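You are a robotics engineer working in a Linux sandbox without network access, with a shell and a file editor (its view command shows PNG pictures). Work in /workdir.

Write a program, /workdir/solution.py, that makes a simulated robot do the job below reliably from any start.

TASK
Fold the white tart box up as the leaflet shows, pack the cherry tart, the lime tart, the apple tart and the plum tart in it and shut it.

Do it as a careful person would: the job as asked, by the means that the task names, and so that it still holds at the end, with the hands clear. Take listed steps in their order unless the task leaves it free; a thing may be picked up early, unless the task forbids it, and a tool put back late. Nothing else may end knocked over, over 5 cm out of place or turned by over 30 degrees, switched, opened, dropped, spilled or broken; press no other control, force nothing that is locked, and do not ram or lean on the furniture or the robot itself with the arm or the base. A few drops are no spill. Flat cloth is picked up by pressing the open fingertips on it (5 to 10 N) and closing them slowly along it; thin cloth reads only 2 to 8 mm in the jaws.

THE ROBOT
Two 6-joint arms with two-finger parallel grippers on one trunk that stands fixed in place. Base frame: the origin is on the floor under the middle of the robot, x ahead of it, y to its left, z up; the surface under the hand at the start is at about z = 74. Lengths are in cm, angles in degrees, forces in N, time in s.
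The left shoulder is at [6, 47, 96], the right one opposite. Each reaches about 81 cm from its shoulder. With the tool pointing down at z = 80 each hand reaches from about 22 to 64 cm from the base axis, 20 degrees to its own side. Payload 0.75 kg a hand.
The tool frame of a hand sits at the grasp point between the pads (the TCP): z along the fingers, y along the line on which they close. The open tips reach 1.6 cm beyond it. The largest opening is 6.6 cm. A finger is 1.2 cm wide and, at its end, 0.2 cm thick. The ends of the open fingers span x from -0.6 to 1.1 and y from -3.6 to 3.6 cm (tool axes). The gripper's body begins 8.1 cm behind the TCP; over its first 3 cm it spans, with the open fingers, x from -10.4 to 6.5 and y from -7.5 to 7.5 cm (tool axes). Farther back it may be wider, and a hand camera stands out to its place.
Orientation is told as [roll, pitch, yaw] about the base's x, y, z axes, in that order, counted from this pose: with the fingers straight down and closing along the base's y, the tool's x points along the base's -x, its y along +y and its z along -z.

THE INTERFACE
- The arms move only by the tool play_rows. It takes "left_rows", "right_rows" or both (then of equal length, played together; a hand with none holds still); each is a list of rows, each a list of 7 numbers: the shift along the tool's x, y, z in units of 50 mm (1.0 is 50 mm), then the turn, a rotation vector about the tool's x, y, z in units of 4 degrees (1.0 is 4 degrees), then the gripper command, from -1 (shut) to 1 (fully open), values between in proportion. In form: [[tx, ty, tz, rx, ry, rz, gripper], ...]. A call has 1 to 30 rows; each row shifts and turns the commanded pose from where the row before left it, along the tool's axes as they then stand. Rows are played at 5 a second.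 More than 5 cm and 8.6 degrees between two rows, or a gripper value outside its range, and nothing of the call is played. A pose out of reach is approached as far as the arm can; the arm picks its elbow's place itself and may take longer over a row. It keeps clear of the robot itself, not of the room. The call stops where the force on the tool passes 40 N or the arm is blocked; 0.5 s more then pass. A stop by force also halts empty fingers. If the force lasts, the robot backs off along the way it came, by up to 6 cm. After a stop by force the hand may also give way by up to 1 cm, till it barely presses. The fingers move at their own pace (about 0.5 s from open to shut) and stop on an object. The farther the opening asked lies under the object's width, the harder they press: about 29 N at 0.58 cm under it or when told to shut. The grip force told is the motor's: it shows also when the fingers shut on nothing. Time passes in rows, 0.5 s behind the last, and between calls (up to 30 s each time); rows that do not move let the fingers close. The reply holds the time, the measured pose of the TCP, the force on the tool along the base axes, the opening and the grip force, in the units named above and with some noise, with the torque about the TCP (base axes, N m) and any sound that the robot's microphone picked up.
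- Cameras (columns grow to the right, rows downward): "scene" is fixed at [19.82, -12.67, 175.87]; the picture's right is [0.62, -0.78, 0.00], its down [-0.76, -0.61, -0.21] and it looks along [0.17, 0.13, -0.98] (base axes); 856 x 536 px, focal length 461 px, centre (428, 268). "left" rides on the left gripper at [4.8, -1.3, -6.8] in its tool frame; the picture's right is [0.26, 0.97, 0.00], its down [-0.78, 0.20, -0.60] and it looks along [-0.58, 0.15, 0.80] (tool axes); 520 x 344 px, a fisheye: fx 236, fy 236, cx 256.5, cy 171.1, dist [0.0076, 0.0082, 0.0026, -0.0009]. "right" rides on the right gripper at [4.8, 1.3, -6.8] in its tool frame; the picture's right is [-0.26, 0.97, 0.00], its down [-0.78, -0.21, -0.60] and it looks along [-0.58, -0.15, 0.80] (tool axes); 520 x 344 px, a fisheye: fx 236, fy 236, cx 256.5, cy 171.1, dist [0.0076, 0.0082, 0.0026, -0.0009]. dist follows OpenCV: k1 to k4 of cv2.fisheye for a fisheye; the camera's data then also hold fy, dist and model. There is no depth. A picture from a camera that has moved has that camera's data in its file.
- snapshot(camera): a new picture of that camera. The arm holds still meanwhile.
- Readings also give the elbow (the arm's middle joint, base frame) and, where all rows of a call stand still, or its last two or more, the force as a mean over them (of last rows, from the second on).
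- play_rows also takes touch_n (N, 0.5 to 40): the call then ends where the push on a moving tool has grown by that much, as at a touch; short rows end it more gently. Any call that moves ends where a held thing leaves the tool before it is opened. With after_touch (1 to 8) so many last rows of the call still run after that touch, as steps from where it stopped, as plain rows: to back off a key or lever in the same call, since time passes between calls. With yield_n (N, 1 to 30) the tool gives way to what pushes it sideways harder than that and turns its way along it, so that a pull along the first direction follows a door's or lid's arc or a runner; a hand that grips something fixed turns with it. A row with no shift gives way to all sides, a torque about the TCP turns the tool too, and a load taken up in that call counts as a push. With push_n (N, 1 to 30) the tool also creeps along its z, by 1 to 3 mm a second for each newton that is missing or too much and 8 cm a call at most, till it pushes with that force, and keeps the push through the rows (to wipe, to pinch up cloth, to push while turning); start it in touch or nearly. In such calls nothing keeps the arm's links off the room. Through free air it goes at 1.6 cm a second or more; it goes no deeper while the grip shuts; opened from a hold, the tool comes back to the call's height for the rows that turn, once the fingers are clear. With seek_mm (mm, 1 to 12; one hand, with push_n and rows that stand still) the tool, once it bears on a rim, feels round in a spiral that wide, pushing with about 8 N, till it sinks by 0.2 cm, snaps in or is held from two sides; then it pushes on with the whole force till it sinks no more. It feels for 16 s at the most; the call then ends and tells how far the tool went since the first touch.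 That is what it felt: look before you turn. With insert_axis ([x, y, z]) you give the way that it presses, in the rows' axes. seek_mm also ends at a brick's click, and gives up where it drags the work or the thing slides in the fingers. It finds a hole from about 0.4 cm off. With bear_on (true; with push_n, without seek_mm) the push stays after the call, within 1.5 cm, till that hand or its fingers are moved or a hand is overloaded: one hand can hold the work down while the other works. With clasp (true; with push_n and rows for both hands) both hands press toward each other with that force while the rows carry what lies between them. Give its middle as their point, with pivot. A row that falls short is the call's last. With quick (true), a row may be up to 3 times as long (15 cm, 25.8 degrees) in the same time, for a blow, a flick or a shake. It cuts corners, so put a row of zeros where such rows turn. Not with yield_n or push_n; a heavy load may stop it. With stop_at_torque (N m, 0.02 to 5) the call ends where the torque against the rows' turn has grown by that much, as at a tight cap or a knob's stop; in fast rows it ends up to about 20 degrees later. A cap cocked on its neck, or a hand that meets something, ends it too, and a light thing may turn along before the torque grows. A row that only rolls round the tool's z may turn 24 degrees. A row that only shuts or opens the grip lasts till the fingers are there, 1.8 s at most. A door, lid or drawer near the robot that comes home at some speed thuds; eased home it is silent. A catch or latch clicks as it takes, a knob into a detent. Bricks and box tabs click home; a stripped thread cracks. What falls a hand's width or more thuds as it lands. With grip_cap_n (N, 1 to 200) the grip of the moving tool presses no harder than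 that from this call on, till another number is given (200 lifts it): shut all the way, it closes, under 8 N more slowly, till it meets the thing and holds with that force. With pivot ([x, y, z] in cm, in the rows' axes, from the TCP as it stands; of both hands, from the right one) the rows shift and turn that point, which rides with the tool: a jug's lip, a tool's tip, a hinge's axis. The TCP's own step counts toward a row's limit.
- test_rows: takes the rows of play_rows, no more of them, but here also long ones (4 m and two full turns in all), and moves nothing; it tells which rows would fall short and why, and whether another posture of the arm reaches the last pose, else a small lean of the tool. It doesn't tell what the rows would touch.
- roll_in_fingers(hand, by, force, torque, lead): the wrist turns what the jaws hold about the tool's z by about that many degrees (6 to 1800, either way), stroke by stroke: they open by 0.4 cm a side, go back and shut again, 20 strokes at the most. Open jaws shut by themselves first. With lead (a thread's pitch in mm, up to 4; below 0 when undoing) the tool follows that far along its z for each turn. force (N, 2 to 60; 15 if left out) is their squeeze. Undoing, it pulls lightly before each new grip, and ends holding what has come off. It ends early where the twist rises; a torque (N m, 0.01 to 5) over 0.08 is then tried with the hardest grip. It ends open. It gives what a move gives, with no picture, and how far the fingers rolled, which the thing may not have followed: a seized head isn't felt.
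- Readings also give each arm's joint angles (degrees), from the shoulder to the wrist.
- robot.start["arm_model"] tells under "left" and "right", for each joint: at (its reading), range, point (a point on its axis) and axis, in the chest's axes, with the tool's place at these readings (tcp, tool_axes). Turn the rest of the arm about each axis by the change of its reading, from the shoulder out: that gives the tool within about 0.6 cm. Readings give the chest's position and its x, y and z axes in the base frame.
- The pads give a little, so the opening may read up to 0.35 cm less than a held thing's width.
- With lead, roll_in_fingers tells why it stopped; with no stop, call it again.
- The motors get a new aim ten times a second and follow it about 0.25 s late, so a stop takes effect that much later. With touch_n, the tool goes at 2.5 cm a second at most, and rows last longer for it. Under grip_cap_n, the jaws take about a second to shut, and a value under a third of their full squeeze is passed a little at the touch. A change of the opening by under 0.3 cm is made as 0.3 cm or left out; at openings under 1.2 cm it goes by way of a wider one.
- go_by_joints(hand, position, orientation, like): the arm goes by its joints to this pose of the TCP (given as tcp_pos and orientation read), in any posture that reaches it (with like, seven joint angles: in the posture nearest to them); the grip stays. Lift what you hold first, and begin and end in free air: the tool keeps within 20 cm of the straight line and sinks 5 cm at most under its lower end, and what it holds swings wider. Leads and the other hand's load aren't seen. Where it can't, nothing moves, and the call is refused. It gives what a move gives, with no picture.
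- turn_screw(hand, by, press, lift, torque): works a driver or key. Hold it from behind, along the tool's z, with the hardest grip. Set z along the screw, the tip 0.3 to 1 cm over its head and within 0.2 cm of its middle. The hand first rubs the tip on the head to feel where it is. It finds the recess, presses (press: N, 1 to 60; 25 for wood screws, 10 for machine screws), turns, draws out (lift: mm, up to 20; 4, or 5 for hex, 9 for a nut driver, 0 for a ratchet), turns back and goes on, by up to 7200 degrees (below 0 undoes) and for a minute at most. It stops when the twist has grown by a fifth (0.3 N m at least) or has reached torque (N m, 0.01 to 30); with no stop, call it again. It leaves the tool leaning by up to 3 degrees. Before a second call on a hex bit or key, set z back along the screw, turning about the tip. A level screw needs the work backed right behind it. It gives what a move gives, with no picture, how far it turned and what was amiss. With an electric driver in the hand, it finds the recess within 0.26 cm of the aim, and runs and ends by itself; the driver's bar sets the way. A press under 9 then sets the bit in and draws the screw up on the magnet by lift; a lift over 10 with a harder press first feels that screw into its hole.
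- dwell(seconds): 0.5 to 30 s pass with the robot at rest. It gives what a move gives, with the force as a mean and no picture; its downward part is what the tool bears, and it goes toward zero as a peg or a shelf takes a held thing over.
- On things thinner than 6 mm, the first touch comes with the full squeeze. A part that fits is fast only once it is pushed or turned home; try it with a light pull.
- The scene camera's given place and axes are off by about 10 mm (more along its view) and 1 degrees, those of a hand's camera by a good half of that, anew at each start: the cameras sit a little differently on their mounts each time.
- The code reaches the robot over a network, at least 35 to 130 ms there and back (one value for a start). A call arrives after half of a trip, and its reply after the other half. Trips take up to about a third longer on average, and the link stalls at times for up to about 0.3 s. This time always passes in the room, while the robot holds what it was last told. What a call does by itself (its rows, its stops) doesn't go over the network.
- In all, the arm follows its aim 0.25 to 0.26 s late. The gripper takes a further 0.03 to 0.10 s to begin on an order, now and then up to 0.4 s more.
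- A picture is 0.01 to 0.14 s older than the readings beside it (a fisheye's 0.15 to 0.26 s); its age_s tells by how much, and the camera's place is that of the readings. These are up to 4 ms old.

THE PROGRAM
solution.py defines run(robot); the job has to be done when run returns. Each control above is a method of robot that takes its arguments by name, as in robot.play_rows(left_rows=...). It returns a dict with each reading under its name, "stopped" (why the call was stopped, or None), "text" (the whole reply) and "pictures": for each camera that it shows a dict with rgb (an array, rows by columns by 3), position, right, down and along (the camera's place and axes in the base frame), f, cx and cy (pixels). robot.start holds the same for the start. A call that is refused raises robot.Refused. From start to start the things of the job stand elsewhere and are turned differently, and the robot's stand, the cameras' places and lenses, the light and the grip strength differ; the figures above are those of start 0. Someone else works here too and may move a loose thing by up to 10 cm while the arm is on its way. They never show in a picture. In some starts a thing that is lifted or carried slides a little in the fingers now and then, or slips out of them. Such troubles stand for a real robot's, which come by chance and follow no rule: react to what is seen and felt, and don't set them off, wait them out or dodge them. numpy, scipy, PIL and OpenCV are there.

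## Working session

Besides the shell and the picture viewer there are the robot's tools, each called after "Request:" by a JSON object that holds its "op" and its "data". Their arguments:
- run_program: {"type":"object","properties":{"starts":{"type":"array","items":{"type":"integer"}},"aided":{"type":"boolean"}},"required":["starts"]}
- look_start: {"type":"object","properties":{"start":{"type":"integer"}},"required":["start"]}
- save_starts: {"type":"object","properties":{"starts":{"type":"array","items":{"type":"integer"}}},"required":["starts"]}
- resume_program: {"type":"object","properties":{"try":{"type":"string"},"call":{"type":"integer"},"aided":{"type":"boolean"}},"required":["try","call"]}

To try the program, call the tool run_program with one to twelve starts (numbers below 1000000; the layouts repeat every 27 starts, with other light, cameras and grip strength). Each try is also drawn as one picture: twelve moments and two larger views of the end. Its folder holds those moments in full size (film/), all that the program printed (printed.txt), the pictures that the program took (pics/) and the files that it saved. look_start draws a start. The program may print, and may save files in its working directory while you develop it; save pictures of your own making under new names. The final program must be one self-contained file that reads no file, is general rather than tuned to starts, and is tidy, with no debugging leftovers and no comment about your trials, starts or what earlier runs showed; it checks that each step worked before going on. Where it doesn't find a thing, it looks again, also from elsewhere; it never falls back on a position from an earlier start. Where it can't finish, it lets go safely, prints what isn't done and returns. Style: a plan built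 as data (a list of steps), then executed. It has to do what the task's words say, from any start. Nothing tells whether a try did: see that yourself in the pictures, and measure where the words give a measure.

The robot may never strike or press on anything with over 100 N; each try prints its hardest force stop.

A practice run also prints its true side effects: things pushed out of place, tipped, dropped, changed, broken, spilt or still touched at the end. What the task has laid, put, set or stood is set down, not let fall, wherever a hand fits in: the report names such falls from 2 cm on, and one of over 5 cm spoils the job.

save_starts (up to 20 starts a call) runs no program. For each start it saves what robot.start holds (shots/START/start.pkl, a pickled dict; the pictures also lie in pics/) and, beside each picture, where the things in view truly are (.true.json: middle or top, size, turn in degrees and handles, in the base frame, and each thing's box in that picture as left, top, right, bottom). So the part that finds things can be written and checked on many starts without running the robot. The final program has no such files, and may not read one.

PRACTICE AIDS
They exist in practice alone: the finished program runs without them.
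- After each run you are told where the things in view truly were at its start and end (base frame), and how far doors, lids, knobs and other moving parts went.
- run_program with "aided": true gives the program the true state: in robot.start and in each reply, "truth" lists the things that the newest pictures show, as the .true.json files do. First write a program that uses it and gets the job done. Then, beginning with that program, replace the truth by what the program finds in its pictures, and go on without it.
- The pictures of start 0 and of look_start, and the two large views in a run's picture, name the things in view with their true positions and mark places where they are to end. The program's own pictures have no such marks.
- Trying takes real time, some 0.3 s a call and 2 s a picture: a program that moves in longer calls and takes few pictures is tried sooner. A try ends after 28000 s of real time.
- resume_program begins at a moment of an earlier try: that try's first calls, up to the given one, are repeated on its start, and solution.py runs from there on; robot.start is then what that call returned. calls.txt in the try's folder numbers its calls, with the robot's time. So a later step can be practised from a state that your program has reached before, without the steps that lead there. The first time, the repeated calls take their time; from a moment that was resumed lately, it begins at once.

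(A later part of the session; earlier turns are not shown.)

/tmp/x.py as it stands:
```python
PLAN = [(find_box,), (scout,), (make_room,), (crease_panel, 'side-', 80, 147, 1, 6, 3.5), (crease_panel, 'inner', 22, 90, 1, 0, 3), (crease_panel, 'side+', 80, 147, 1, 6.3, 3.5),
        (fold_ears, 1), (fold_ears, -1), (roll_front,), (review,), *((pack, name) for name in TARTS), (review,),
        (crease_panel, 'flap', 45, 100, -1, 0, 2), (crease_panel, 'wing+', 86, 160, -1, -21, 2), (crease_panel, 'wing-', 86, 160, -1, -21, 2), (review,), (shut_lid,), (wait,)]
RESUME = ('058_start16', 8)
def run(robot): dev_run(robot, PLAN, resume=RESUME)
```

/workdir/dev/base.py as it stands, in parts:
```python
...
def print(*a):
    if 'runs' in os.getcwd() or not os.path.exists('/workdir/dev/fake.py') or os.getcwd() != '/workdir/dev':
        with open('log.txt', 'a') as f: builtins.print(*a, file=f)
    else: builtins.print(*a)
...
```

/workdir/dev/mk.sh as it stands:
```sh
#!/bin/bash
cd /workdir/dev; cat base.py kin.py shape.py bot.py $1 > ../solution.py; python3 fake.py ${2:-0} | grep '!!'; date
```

View /tmp/m.png

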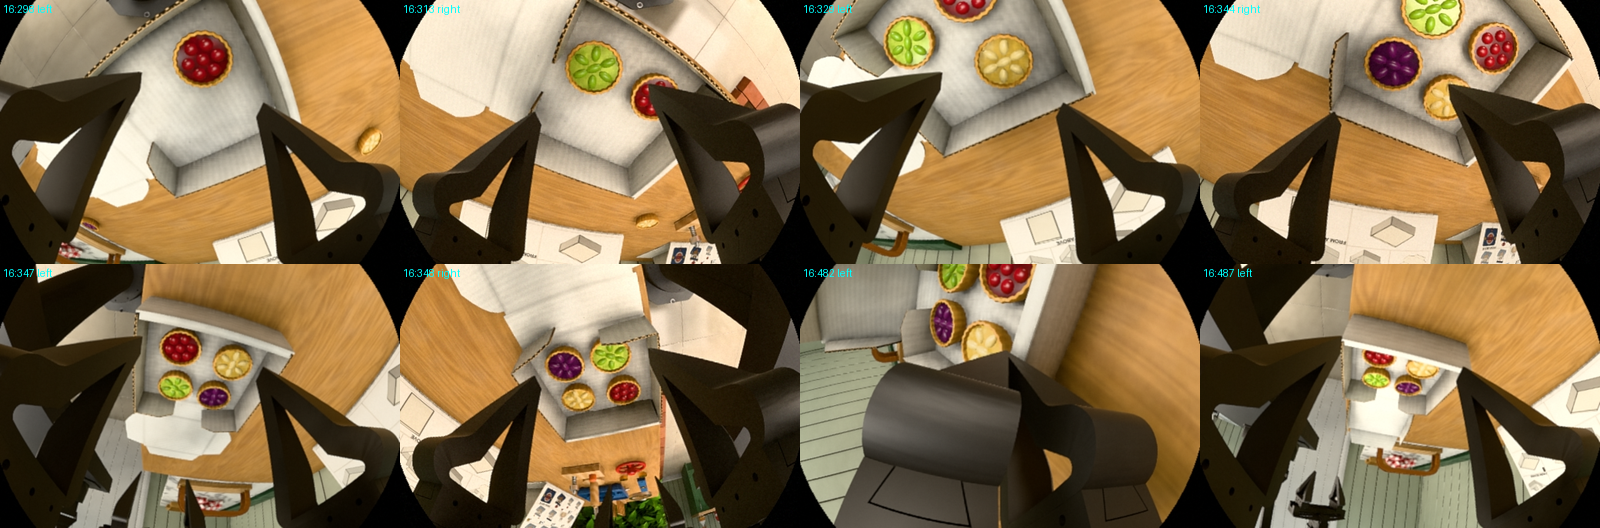

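```bash
cd /workdir/src; python3 - <<'E'
from util import *
import cv2
acc=[]
for i in range(27):
    pass
im=Image.open('/workdir/start0/pics/000_scene.png').convert('RGB')
A=np.array(Image.open('/workdir/dev/avg.png')); print(A.shape)
E
```

```text
(850, 1500, 3)
```

View /workdir/dev/avg.png

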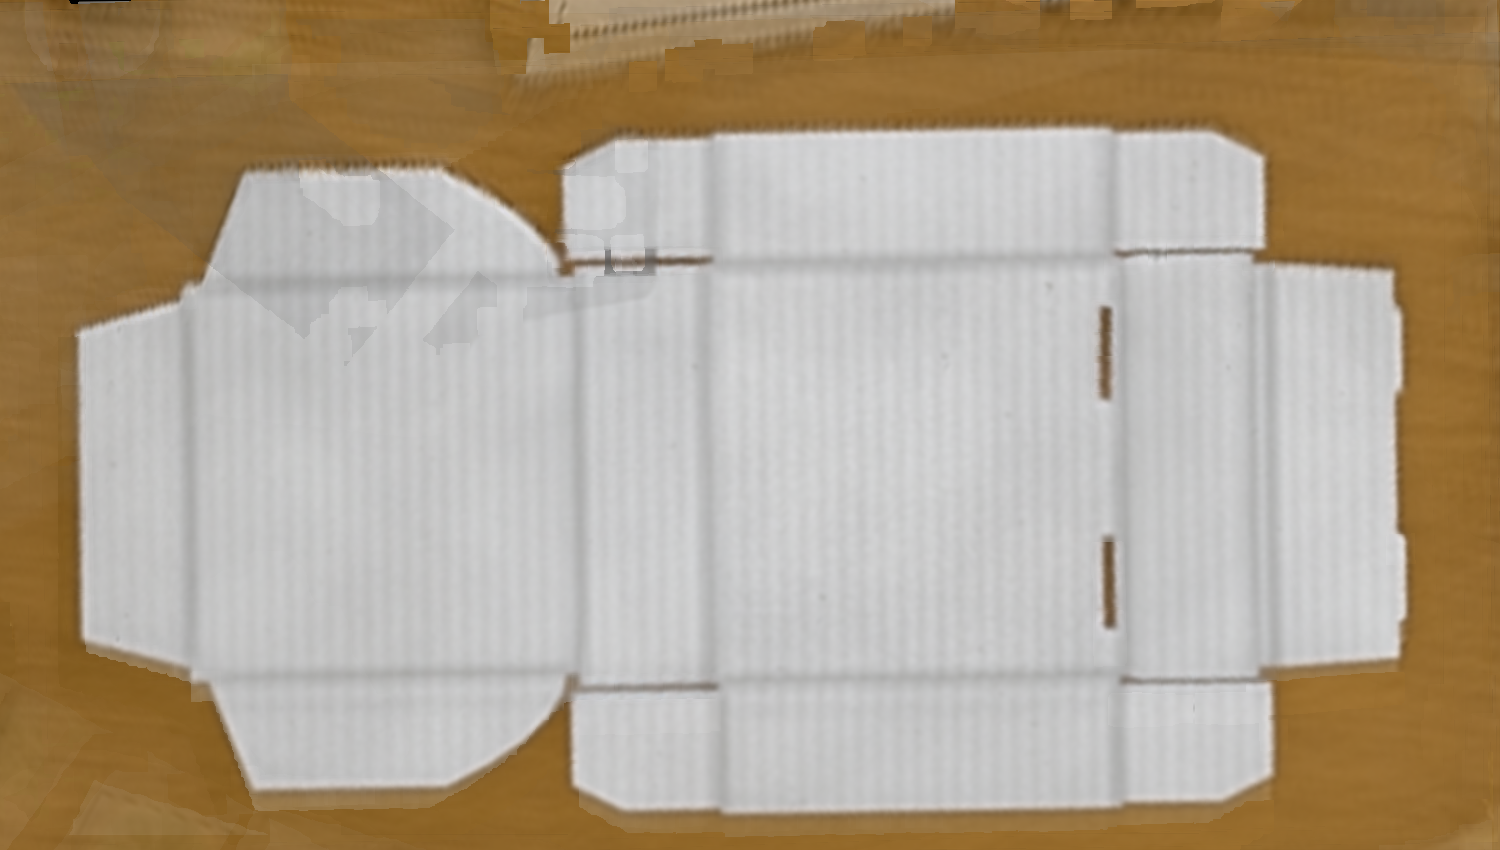

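```bash
cd /workdir/src && ls -la && cat mk.sh rs.sh && wc -l *.py | tail -50
```

```text
total 312
drwxr-xr-x 3 agent agent  4096 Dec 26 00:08 .
drwxr-xr-x 8 agent agent  4096 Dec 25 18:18 ..
-rw-r--r-- 1 agent agent  9662 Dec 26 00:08 a_geo.py
-rw-r--r-- 1 agent agent 11387 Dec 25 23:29 b_arm.py
-rw-r--r-- 1 agent agent 12283 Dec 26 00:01 c_see.py
-rw-r--r-- 1 agent agent  4962 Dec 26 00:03 c_tart.py
-rw-r--r-- 1 agent agent  2545 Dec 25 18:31 cal.pkl
-rw-r--r-- 1 agent agent  9501 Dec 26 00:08 d_job.py
-rw-r--r-- 1 agent agent 10856 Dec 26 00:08 e_ops.py
-rw-r--r-- 1 agent agent  5116 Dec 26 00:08 f_roll.py
-rw-r--r-- 1 agent agent  2932 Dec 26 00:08 fake.py
-rw-r--r-- 1 agent agent 10096 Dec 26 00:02 g_pack.py
-rw-r--r-- 1 agent agent  6938 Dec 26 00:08 h_lid.py
-rw-r--r-- 1 agent agent  1017 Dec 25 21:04 lg.py
-rwxr-xr-x 1 agent agent   239 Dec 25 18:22 mk.sh
drwxr-xr-x 2 agent agent  4096 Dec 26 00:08 old
-rw-r--r-- 1 agent agent 17707 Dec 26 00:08 room9.png
-rwxr-xr-x 1 agent agent   217 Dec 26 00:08 rs.sh
-rw-r--r-- 1 agent agent   409 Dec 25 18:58 sn.py
-rw-r--r-- 1 agent agent  1359 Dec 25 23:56 st.py
-rw-r--r-- 1 agent agent   529 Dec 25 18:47 t10.py
-rw-r--r-- 1 agent agent   830 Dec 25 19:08 t11.py
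-rw-r--r-- 1 agent agent  1593 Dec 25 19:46 t12.py
-rw-r--r-- 1 agent agent  1165 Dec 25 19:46 t13.py
-rw-r--r-- 1 agent agent  1322 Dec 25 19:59 t14.py
-rw-r--r-- 1 agent agent   747 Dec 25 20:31 t15.py
-rw-r--r-- 1 agent agent   853 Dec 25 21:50 t16.py
-rw-r--r-- 1 agent agent   803 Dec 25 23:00 t17.py
-rw-r--r-- 1 agent agent   573 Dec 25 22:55 t18.py
-rw-r--r-- 1 agent agent  1527 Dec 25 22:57 t19.py
-rw-r--r-- 1 agent agent   727 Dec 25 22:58 t20.py
-rw-r--r-- 1 agent agent   434 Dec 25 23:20 t21.py
-rw-r--r-- 1 agent agent   861 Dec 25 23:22 t22.py
-rw-r--r-- 1 agent agent  1353 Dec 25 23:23 t23.py
-rw-r--r-- 1 agent agent  1507 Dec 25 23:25 t24.py
-rw-r--r-- 1 agent agent  1937 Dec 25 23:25 t25.py
-rw-r--r-- 1 agent agent   701 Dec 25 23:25 t26.py
-rw-r--r-- 1 agent agent  1107 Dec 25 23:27 t27.py
-rw-r--r-- 1 agent agent  1151 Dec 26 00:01 t28.py
-rw-r--r-- 1 agent agent   609 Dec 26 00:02 t29.py
-rw-r--r-- 1 agent agent  1020 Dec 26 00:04 t30.py
-rw-r--r-- 1 agent agent  1645 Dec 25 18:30 t5.py
-rw-r--r-- 1 agent agent  1151 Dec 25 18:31 t6.py
-rw-r--r-- 1 agent agent  1053 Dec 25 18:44 t7.py
-rw-r--r-- 1 agent agent  1264 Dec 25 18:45 t8.py
-rw-r--r-- 1 agent agent  1100 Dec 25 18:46 t9.py
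-rw-r--r-- 1 agent agent  3389 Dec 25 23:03 util.py
-rw-r--r-- 1 agent agent  1158 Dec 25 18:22 x1.py
-rw-r--r-- 1 agent agent   469 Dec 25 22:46 x10.py
-rw-r--r-- 1 agent agent   162 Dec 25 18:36 x2.py
-rw-r--r-- 1 agent agent   534 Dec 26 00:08 x3.py
-rw-r--r-- 1 agent agent  1341 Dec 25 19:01 x4.py
-rw-r--r-- 1 agent agent  1863 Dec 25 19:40 x5.py
-rw-r--r-- 1 agent agent   403 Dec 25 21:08 x6.py
-rw-r--r-- 1 agent agent   141 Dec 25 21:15 x7.py
-rw-r--r-- 1 agent agent  1175 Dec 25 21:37 x8.py
-rw-r--r-- 1 agent agent  3051 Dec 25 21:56 x9.py
-rw-r--r-- 1 agent agent  5503 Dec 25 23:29 z_dev.py
#!/bin/bash
# mk.sh EXP START : library + harness + experiment -> solution.py, then a dry run
cd /workdir/src; cat [a-y]_*.py z_dev.py $1 | grep -v '# dev$' > ../solution.py; [ -n "$2" ] && python3 fake.py $2 | grep -e '!!' -e Error; date
#!/bin/bash
# rs.sh FOLDER STEP [EXP] : build a solution that resumes there
cd /workdir/src; sed "s/^RESUME = None/RESUME = ('$1', $2)/" ${3:-x3.py} > /tmp/x.py; ./mk.sh /tmp/x.py; grep "^STEP $2 " ../runs/$1/log.txt
   220 c_see.py
    99 c_tart.py
   201 d_job.py
   205 e_ops.py
   101 f_roll.py
    45 fake.py
   191 g_pack.py
   148 h_lid.py
    16 lg.py
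     9 sn.py
    21 st.py
    10 t10.py
    13 t11.py
    22 t12.py
    15 t13.py
    27 t14.py
    10 t15.py
    24 t16.py
    14 t17.py
    12 t18.py
    29 t19.py
    15 t20.py
    11 t21.py
    16 t22.py
    23 t23.py
    25 t24.py
    29 t25.py
    13 t26.py
    20 t27.py
    22 t28.py
     7 t29.py
    23 t30.py
    28 t5.py
    19 t6.py
    18 t7.py
    24 t8.py
    20 t9.py
    61 util.py
    16 x1.py
     6 x10.py
     2 x2.py
     5 x3.py
    16 x4.py
    28 x5.py
     6 x6.py
     3 x7.py
    15 x8.py
    51 x9.py
    93 z_dev.py
  2516 total
```

```bash
cd /workdir/src && cat a_geo.py b_arm.py
```

```text
import re
from contextlib import suppress
from functools import cached_property

import cv2
import numpy as np
from scipy.linalg import block_diag
from scipy.spatial.transform import Rotation

TABLE = 74.0
CARD, WALL = 0.3, 5.35
X, Y, Z = np.eye(3)
TOOL_DOWN = np.diag([-1.0, 1.0, -1.0])


# ---------------------------------------------------------------- geometry

def unit(v):
    return np.asarray(v, float) / np.linalg.norm(v)


def sin(deg):
    return np.sin(np.radians(deg))


def cos(deg):
    return np.cos(np.radians(deg))


def expm(v):
    return Rotation.from_rotvec(v).as_matrix()


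def logm(R):
    return Rotation.from_matrix(R).as_rotvec()


def rot(axis, deg):
    x, y, z = unit(axis)
    K = np.array([[0, -z, y], [z, 0, -x], [-y, x, 0]])
    return np.eye(3) + sin(deg) * K + (1 - cos(deg)) * K @ K


def heading(deg):
    return np.array([cos(deg), sin(deg), 0.0])


def tool(along, closing):
    """Axes of a tool whose fingers point `along` and close as nearly as can be along `closing`."""
    z = unit(along)
    y = unit(closing - z * np.dot(closing, z))
    return np.c_[np.cross(y, z), y, z]


class Camera:
    """A picture with the place and the lens it was taken with."""

    def __init__(self, picture):
        self.rgb = picture['rgb']
        self.at = np.array(picture['position'], float)
        axes = np.c_[picture['right'], picture['down'], picture['along']]
        self.R = Rotation.from_matrix(axes).as_matrix()
        self.f = np.array([picture['f'], picture.get('fy') or picture['f']], float)
        self.centre = np.array([picture['cx'], picture['cy']], float)
        self.fisheye = picture.get('model') == 'fisheye'
        self.dist = picture.get('dist')

    def stretch(self, angle):
        return 1 + sum(k * angle ** (2 * i + 2) for i, k in enumerate(self.dist))

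    def project(self, points):
        q = (np.asarray(points, float) - self.at) @ self.R
        if not self.fisheye:
            return self.centre + self.f * q[..., :2] / np.maximum(q[..., 2:], 1e-3)
        r = np.linalg.norm(q[..., :2], axis=-1, keepdims=True) + 1e-9
        angle = np.arctan2(r, q[..., 2:])
        return self.centre + self.f * q[..., :2] / r * angle * self.stretch(angle)

    def rays(self, pixels):
        q = (np.asarray(pixels, float) - self.centre) / self.f
        r = np.linalg.norm(q, axis=-1, keepdims=True) + 1e-9
        angle = r if self.fisheye else np.arctan(r)
        for _ in range(4 if self.fisheye else 0):
            angle = r / self.stretch(angle)
        return np.concatenate([q / r * np.sin(angle), np.cos(angle)], -1) @ self.R.T

    def on_level(self, pixels, z):
        d = self.rays(pixels)
        return self.at + d * (z - self.at[2]) / np.minimum(d[..., 2:], -1e-3)


def sample(image, pixels):
    """The image at these (rows, columns, 2) pixel places; zero outside it."""
    pixels = np.asarray(pixels, np.float32)
    return cv2.remap(image, pixels[..., 0], pixels[..., 1], cv2.INTER_LINEAR)


# ---------------------------------------------------------------- the box

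def both_sides(half):
    return half + [(-u, v) for u, v in half[::-1]]


def blank_panels():
    """name: (parent, point on the crease, way from the crease to the free edge, convex outline).

    Places are (u, v) on the flat blank, from the middle of the floor; v runs toward the front wall.
    """
    panels = {
        'floor': (None, None, None, both_sides([(8.15, -8.15), (8.15, 8.15)])),
        'front': ('floor', (0, 8.15), (0, 1), both_sides([(8.15, 8.15), (8.15, 13.3)])),
        'rim': ('front', (0, 13.3), (0, 1), both_sides([(7.9, 13.3), (7.9, 13.9)])),
        'inner': ('rim', (0, 13.9), (0, 1), both_sides([(7.9, 13.9), (7.6, 18.88)])),
        'back': ('floor', (0, -8.15), (0, -1), both_sides([(8.15, -13.25), (8.15, -8.15)])),
        'lid': ('back', (0, -13.25), (0, -1), both_sides([(7.65, -28.5), (7.65, -13.25)])),
        'flap': ('lid', (0, -28.5), (0, -1), both_sides([(6.05, -32.7), (7.3, -28.5)])),
    }
    side = [(8.15, -7.8), (13.3, -7.8), (13.3, 7.8), (8.15, 7.8)]
    ear = [(8.45, 7.8), (13.13, 7.8), (13.13, 11.7), (12.15, 13.72), (8.45, 13.72)]
    wing = [(7.65, -13.6), (9.3, -14.6), (10.75, -16.2), (12.08, -18.7), (12.08, -26.1), (7.65, -27.9)]
    tab = [(2.86, 18.8), (6.1, 18.8), (6.1, 19.2), (2.86, 19.2)]
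    for s, sign in (('+', 1), ('-', -1)):
        panels['side' + s] = ('floor', (8.15 * sign, 0), (sign, 0), [(u * sign, v) for u, v in side])
        panels['wing' + s] = ('lid', (7.65 * sign, -21), (sign, 0), [(u * sign, v) for u, v in wing])
        panels['tab' + s] = ('inner', (4.5 * sign, 18.8), (0, 1), [(u * sign, v) for u, v in tab])
        for end, way in (('front', 1), ('back', -1)):
            outline = [(u * sign, v * way) for u, v in ear]
            panels[f'{end} ear{s}'] = ('side' + s, (10.8 * sign, 7.8 * way), (0, way), outline)
    return panels


PANELS = blank_panels()
CREASES = list(PANELS)[1:]


def carried_by(name):
    """The creases between the floor and this panel."""
    return [] if name == 'floor' else carried_by(PANELS[name][0]) + [name]


class Slab:
    """A panel of the flat blank: the planes that bound it, and points round its outline."""

    def __init__(self, name):
        outline = np.c_[PANELS[name][3], np.zeros(len(PANELS[name][3]))]
        creases = [PANELS[other][1:3] for other in CREASES if name in (other, PANELS[other][0])]
        normals, limits, white, points, outward, cut = [Z, -Z], [CARD, 0.0], [True, True], [], [], []
        for a, b in zip(outline, np.roll(outline, -1, axis=0)):
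            normal = unit(np.cross(b - a, Z))
            normal *= np.sign(normal @ (a - outline.mean(axis=0)))
            normals.append(normal)
            limits.append(normal @ a)
            white.append(any(abs(((a + b)[:2] / 2 - at) @ way) < 0.01 for at, way in creases))
            count = max(int(np.linalg.norm(b - a) / 0.5), 1)
            points += [a + (b - a) * (i + 0.5) / count for i in range(count)]
            outward += [normal] * count
            cut += [not white[-1]] * count
        self.normals, self.limits, self.white = np.array(normals), np.array(limits), np.array(white)
        self.points, self.outward, self.cut = np.array(points), np.array(outward), np.array(cut)


SLABS = {name: Slab(name) for name in PANELS}


class Box:
    """Where the box lies, and how far each crease is folded (degrees).

    The blank is the same on both sides, so u is always counted away from the robot.
    """

    def __init__(self, x, y, yaw, fold=None):
        self.x, self.y, self.yaw = x, y, yaw
        self.fold = {name: 0.0 for name in CREASES} | (fold or {})

    def but(self, fold):
        return Box(self.x, self.y, self.yaw, self.fold | fold)

    def toward(self, goal, share):
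        """The box on its way to where another lies."""
        return Box(self.x + share * (goal.x - self.x), self.y + share * (goal.y - self.y),
                   self.yaw + share * (goal.yaw - self.yaw), self.fold)

    def near(self, goal, slack):
        return np.hypot(self.x - goal.x, self.y - goal.y) < slack and abs(self.yaw - goal.yaw) < 3 * slack

    @property
    def flip(self):
        """1 where the front wall is toward the robot's left, -1 where it is toward its right."""
        return 1 if cos(self.yaw) > 0 else -1

    @property
    def R(self):
        return rot(Z, self.yaw) * [self.flip, 1, 1]

    def bearing(self, angle):
        """The heading in the room of a way that is turned by this angle from u toward v."""
        return self.yaw + (angle if self.flip > 0 else 180 - angle)

    def point(self, u, v, z=0.0):
        return np.array([self.x, self.y, TABLE]) + self.R @ [u, v, z]

    def local(self, point):
        """(u, v, z) of a point in the room."""
        return (point - self.point(0, 0)) @ self.R

    @cached_property
    def frames(self):
        """For each panel, the turn and the shift that take it from the flat blank into the room."""
        frames = {'floor': (self.R, self.point(0, 0))}
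        for name in CREASES:
            parent, crease, way, _ = PANELS[name]
            R, t = frames[parent]
            pivot = np.array([*crease, CARD / 2])
            turn = rot(np.cross([*way, 0], Z), self.fold[name])
            frames[name] = (R @ turn, t + R @ (pivot - turn @ pivot))
        return frames

    def trace(self, origin, rays, names=PANELS):
        """How far each ray runs before it meets a panel, and whether it meets white there or a cut edge."""
        frames = self.frames
        depth, white = np.full(len(rays), np.inf), np.zeros(len(rays), bool)
        for name in names:
            (R, t), slab = frames[name], SLABS[name]
            closing = (slab.normals @ R.T) @ rays.T + 1e-12
            reach = (slab.limits - slab.normals @ R.T @ (origin - t))[:, None] / closing
            entries = np.where(closing < 0, reach, 0)
            enter = entries.max(axis=0)
            hit = (enter < np.where(closing > 0, reach, np.inf).min(axis=0)) & (enter < depth)
            depth[hit], white[hit] = enter[hit], slab.white[entries[:, hit].argmax(axis=0)]
        return depth, white

    def distance(self, points, names=PANELS):
        """How far each point is from these panels, or a little less."""
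        return np.min([((points - t) @ R @ SLABS[name].normals.T - SLABS[name].limits).max(axis=1)
                       for name, (R, t) in self.frames.items() if name in names] + [np.full(len(points), 99.0)], axis=0)


def standing(box):
    """The panels that stand up from the table."""
    return [name for name in CREASES if sum(box.fold[crease] for crease in carried_by(name)) > 20]
from a_geo import *  # dev


# ---------------------------------------------------------------- the arms

UPPER_ARM, FOREARM, HAND, CRANK = 30.59, 30.0, 19.97, 11.3
WIDE = 6.6
GIVE = 0.01 / np.array([1.2, 4.3, 3.2, 0.45, 1.2, 0.3])    # degrees per N cm
STICTION = np.array([0.22, 0.58, 0.46, 0.11, 0.1, 0.32])    # degrees
SAG = np.array([0, 0.0233, 0.022, 0.16, 0.13, 0])    # degrees per cm that the hand's weight hangs out
SHOULDER = {'left': np.array([6.0, 47.0, 96.0]), 'right': np.array([6.0, -47.0, 96.0])}
OTHER = {'left': 'right', 'right': 'left'}


def joints_for(side, p, R):
    """Waist, upper arm and forearm (both from upright), forearm roll, wrist pitch and wrist roll, in degrees."""
    wrist = p - HAND * R[:, 2] - SHOULDER[side]
    d = min(np.linalg.norm(wrist), UPPER_ARM + FOREARM - 0.01)
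    waist = np.degrees(np.arctan2(wrist[1], wrist[0]))
    upper = np.degrees(np.arctan2(np.hypot(*wrist[:2]), wrist[2])
                       - np.arccos((UPPER_ARM ** 2 + d * d - FOREARM ** 2) / (2 * UPPER_ARM * d)))
    elbow = 180 - np.degrees(np.arccos((UPPER_ARM ** 2 + FOREARM ** 2 - d * d) / (2 * UPPER_ARM * FOREARM)))
    M = (rot(Z, waist) @ rot(Y, upper + elbow)).T @ R
    hand = np.degrees([np.arctan2(M[1, 2], M[0, 2]), np.arccos(np.clip(M[2, 2], -1, 1)), np.arctan2(M[2, 1], -M[2, 0])])
    return np.r_[waist, upper, elbow, hand]


def chain(side, q):
    """The tool's place and axes at these joint angles, and how it moves with each joint (cm, radians)."""
    p, R, axes = SHOULDER[side], np.eye(3), []
    for angle, axis, length in zip(q, (Z, Y, Y, Z, Y, Z), (0, UPPER_ARM, FOREARM, 0, 0, HAND)):
        axes.append((R @ axis, p))
        R = R @ rot(axis, angle)
        p = p + length * R[:, 2]
    return p, R, np.array([np.r_[np.cross(axis, p - at), axis] for axis, at in axes]).T


def sag(side, q):
    """How far the hand's weight turns each joint from what it is told."""
    _, R, levers = chain(side, q)
    return SAG * (np.r_[-Z, np.cross(17 * R[:, 2], Z)] @ levers)


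def hand_spheres(p, R, width):
    """Balls that hold the hand: middles and radii. The first six are the ends of the fingers."""
    finger = ((1.2, 0.2, 0.5), (0, 0.4, 0.7), (-1.5, 0.7, 0.9), (-3, 1.0, 1.2), (-5, 1.4, 1.6), (-7, 1.7, 1.9))
    balls = [[0.35, s * (width / 2 + out), z, r] for z, out, r in finger for s in (-1, 1)]
    balls += [[0, y, -9.5, 1.9] for y in range(-6, 7, 2)]
    balls += [[0, 0, z, 3.6] for z in (-12, -15, -18, -21)]
    balls += [[-8, 0, -9.8, 2.8], [-5, 0, -11.5, 2.0], [4.8, 0, -8, 2.2], [4.5, 0, -10, 2.2]]
    balls = np.array(balls)
    return p + balls[:, :3] @ R.T, balls[:, 3]


def hand_gap(one, two):
    (P, r), (Q, s) = hand_spheres(*one), hand_spheres(*two)
    return (np.linalg.norm(P[:, None] - Q, axis=2) - r[:, None] - s).min()


def ease(side, p, R):
    """How far this pose lies inside the arm's limits, in about centimetres; below zero it is not to be used."""
    q = joints_for(side, p, R)
    reach = np.linalg.norm(p - HAND * R[:, 2] - SHOULDER[side])
    middles, radii = hand_spheres(p, R, WIDE)
    off_body = (np.maximum(middles[:, 0] - 17.5, middles[:, 2] - 84) - radii).min()
    return min(59.6 - reach, (80 - q[1]) / 3, (123 - q[4]) / 3, (q[4] - 12) / 3, (170 - abs(q[5])) / 3,
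               (168 - abs(q[3])) / 3, off_body)


class Failed(Exception):
    """A step did not do what it should."""


class Stopped(Failed):
    """A move was stopped before its end."""


class Pose:
    """A point `tip` of the tool (tool axes) is to be at `point`, pushing on the room with `push` (N)."""

    def __init__(self, point, R, tip=(0, 0, 1.6), width=None, push=(0, 0, 0), rows=1, swing=False):
        self.R, self.tip, self.push = R, np.array(tip, float), np.array(push, float)
        self.p = np.array(point, float) - R @ self.tip
        self.width, self.rows, self.swing = width, rows, swing


class Arm:
    """One arm: turns poses in the room into rows, allowing for its soft joints and for what its readings miss."""

    def __init__(self, side, reply):
        self.side = side
        self.width = WIDE
        self.slack = np.zeros(6)
        self.errors = np.zeros(15)    # joint zeros, shoulder's shift, camera's shift and turn on its mount
        self.spread = np.diag(np.r_[1.0, 0.6, 0.6, 3.5, 1.5, 0.6, [0.45] * 3, [0.6] * 3, [0.6] * 3] ** 2)
        self.read(reply)
        self.restart()

    def read(self, reply):
        self.p = np.array(reply[self.side + '_tcp_pos'], float)
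        self.R = Rotation.from_euler('xyz', reply[self.side + '_orientation'], degrees=True).as_matrix() @ TOOL_DOWN
        self.opening = reply[self.side + '_width']
        self.force = np.array(reply[self.side + '_wrist_force'], float)
        self.torque = np.array(reply[self.side + '_torque'], float)
        self.joints = reply[self.side + '_joint angles']

    def true_pose(self, p=None, R=None, errors=None):
        """Where the tool really is when it is read to be at this pose (the present one if none is given)."""
        errors = self.errors if errors is None else errors
        q = joints_for(self.side, *((self.p, self.R) if p is None else (p, R)))
        p, R, _ = chain(self.side, q + errors[:6])
        return p + errors[6:9], R

    def camera_pose(self, camera, p, R, errors):
        """Where a camera that was read at `camera`, with the tool at (p, R), really was."""
        at, axes = self.true_pose(p, R, errors)
        return (at + axes @ (R.T @ (camera[0] - p) + errors[9:12]),
                axes @ expm(np.radians(errors[12:])) @ R.T @ camera[1])

    def halt(self):
        """After a stop the robot holds the arm where it is, by a command that can only be guessed."""
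        q = joints_for(self.side, self.p, self.R)
        self.aim, self.adrift = chain(self.side, q - sag(self.side, q))[:2], True

    def restart(self):
        """Go on from where the arm is read to be."""
        self.halt()
        self.want = self.told = self.true_pose()
        self.push, self.trim = np.zeros(3), np.zeros(3)

    def route(self, poses, step, turn):
        """One (place, axes, opening, tip, push) for each row on the way through these poses."""
        (p0, R0), push0, width, way = self.want, self.push, self.width, []
        for pose in poses:
            width = width if pose.width is None else pose.width
            a, b = p0 + R0 @ pose.tip, pose.p + pose.R @ pose.tip
            if pose.swing:
                q0, q1 = joints_for(self.side, p0, R0), joints_for(self.side, pose.p, pose.R)
                marks = [chain(self.side, q0 + (q1 - q0) * t)[:2] for t in np.linspace(0, 1, 7)]
                marks = [(p + R @ pose.tip, R) for p, R in marks]
                for (point, _), z in zip(marks, np.linspace(a[2], b[2], 7)):
                    point[2] = max(point[2], z)
                marks[0], marks[-1] = (a, R0), (b, pose.R)
            else:
                marks = [(a, R0), (b, pose.R)]
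            legs = [(a, b - a, Ra, logm(Ra.T @ Rb)) for (a, Ra), (b, Rb) in zip(marks, marks[1:])]
            needs = np.cumsum([0] + [max(np.linalg.norm(d) / step, np.degrees(np.linalg.norm(r)) / turn, 1e-6)
                                     for _, d, _, r in legs])
            count = max(pose.rows, int(np.ceil(needs[-1])))
            for share in np.arange(1, count + 1) / count:
                at = np.interp(share * needs[-1], needs, np.arange(len(needs)))
                k = min(int(at), len(legs) - 1)
                start, shift, R, turned = legs[k]
                R = R @ expm(turned * (at - k))
                way.append((start + shift * (at - k) - R @ pose.tip, R, width, pose.tip,
                            push0 + (pose.push - push0) * share))
            p0, R0, push0 = pose.p, pose.R, pose.push
        return way

    def row(self, p, R, width, tip, push):
        """The row that takes the tool to this pose."""
        q, before = (joints_for(self.side, at - self.errors[6:9], axes) for at, axes in ((p + self.trim, R), self.told))
        self.slack = np.clip(self.slack + (q - before) / 0.12, -1, 1)
        self.want, self.told, self.push, self.width = (p, R), (p + self.trim, R), push, width
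        give = GIVE * (np.r_[push, np.cross(R @ tip, push)] @ chain(self.side, q)[2])
        p, R, _ = chain(self.side, q - self.errors[:6] + give - sag(self.side, q) + STICTION * self.slack)
        at, axes = self.aim
        shift, turn = axes.T @ (p - at), np.degrees(logm(axes.T @ R))
        over = max(1, np.linalg.norm(shift) / 4.95, np.linalg.norm(turn) / 8.5)
        shift, turn = shift / over, turn / over
        self.aim = at + axes @ shift, axes @ expm(np.radians(turn))
        return [float(v) for v in (*shift / 5, *turn / 4, np.clip(2 * width / WIDE - 1, -1, 1))]


class Arms:
    """Both arms of the robot."""

    def __init__(self, robot):
        self.robot = robot
        self.arm = {side: Arm(side, robot.start) for side in SHOULDER}
        self.clicks = 0

    def __getitem__(self, side):
        return self.arm[side]

    def go(self, poses, step=3.5, turn=7.0, rest=0, folding=True, **options):
        """Move the hands named in `poses` through their poses together."""
        ways = {side: self[side].route(way, step, turn) for side, way in poses.items()}
        first, count = 0, max(len(way) for way in ways.values()) + rest
        while first < count:
            span = range(first, min(first + 30, count))
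            rows = {side + '_rows': [self[side].row(*way[min(i, len(way) - 1)]) for i in span]
                    for side, way in ways.items()}
            reply = self.robot.play_rows(**rows, **options)
            for arm in self.arm.values():
                arm.read(reply)
            self.clicks += sum(line.count('click') for line in reply['text'].splitlines() if line.startswith('heard'))
            stopped = reply['stopped'] or ('a pose is out of reach' if 'out of reach' in reply['text'] else '')
            if folding and 'left the tool' in stopped:    # card that gives way in the jaws feels like a lost load
                first += int(re.search(r'row (\d+)', stopped)[1])
                for side in ways:
                    self[side].halt()
            elif stopped:
                for arm in self.arm.values():
                    arm.restart()
                raise Stopped(stopped)
            else:
                first = span.stop

    def settle(self, side, pose, within=0.15, **options):
        """Go to a pose, and trim the hand's commands from here on by what the readings show it to miss."""
        arm = self[side]
        for _ in range(3):
            self.go({side: [pose]}, rest=1, **options)
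            p, R = arm.true_pose()
            miss = pose.p - p + (pose.R - R) @ pose.tip
            if np.linalg.norm(miss) < within:
                return
            arm.trim = np.clip(arm.trim + 0.7 * miss, -1, 1)

    def anchor(self, side):
        """Tell an arm in free air its pose outright, so that the rows after it start from a known command."""
        arm = self[side]
        p, R = arm.aim
        orientation = Rotation.from_matrix(R @ TOOL_DOWN).as_euler('xyz', degrees=True)
        with suppress(self.robot.Refused):
            arm.read(self.robot.go_by_joints(hand=side, position=p.tolist(), orientation=orientation.tolist(),
                                             like=arm.joints))
            arm.adrift = False
```

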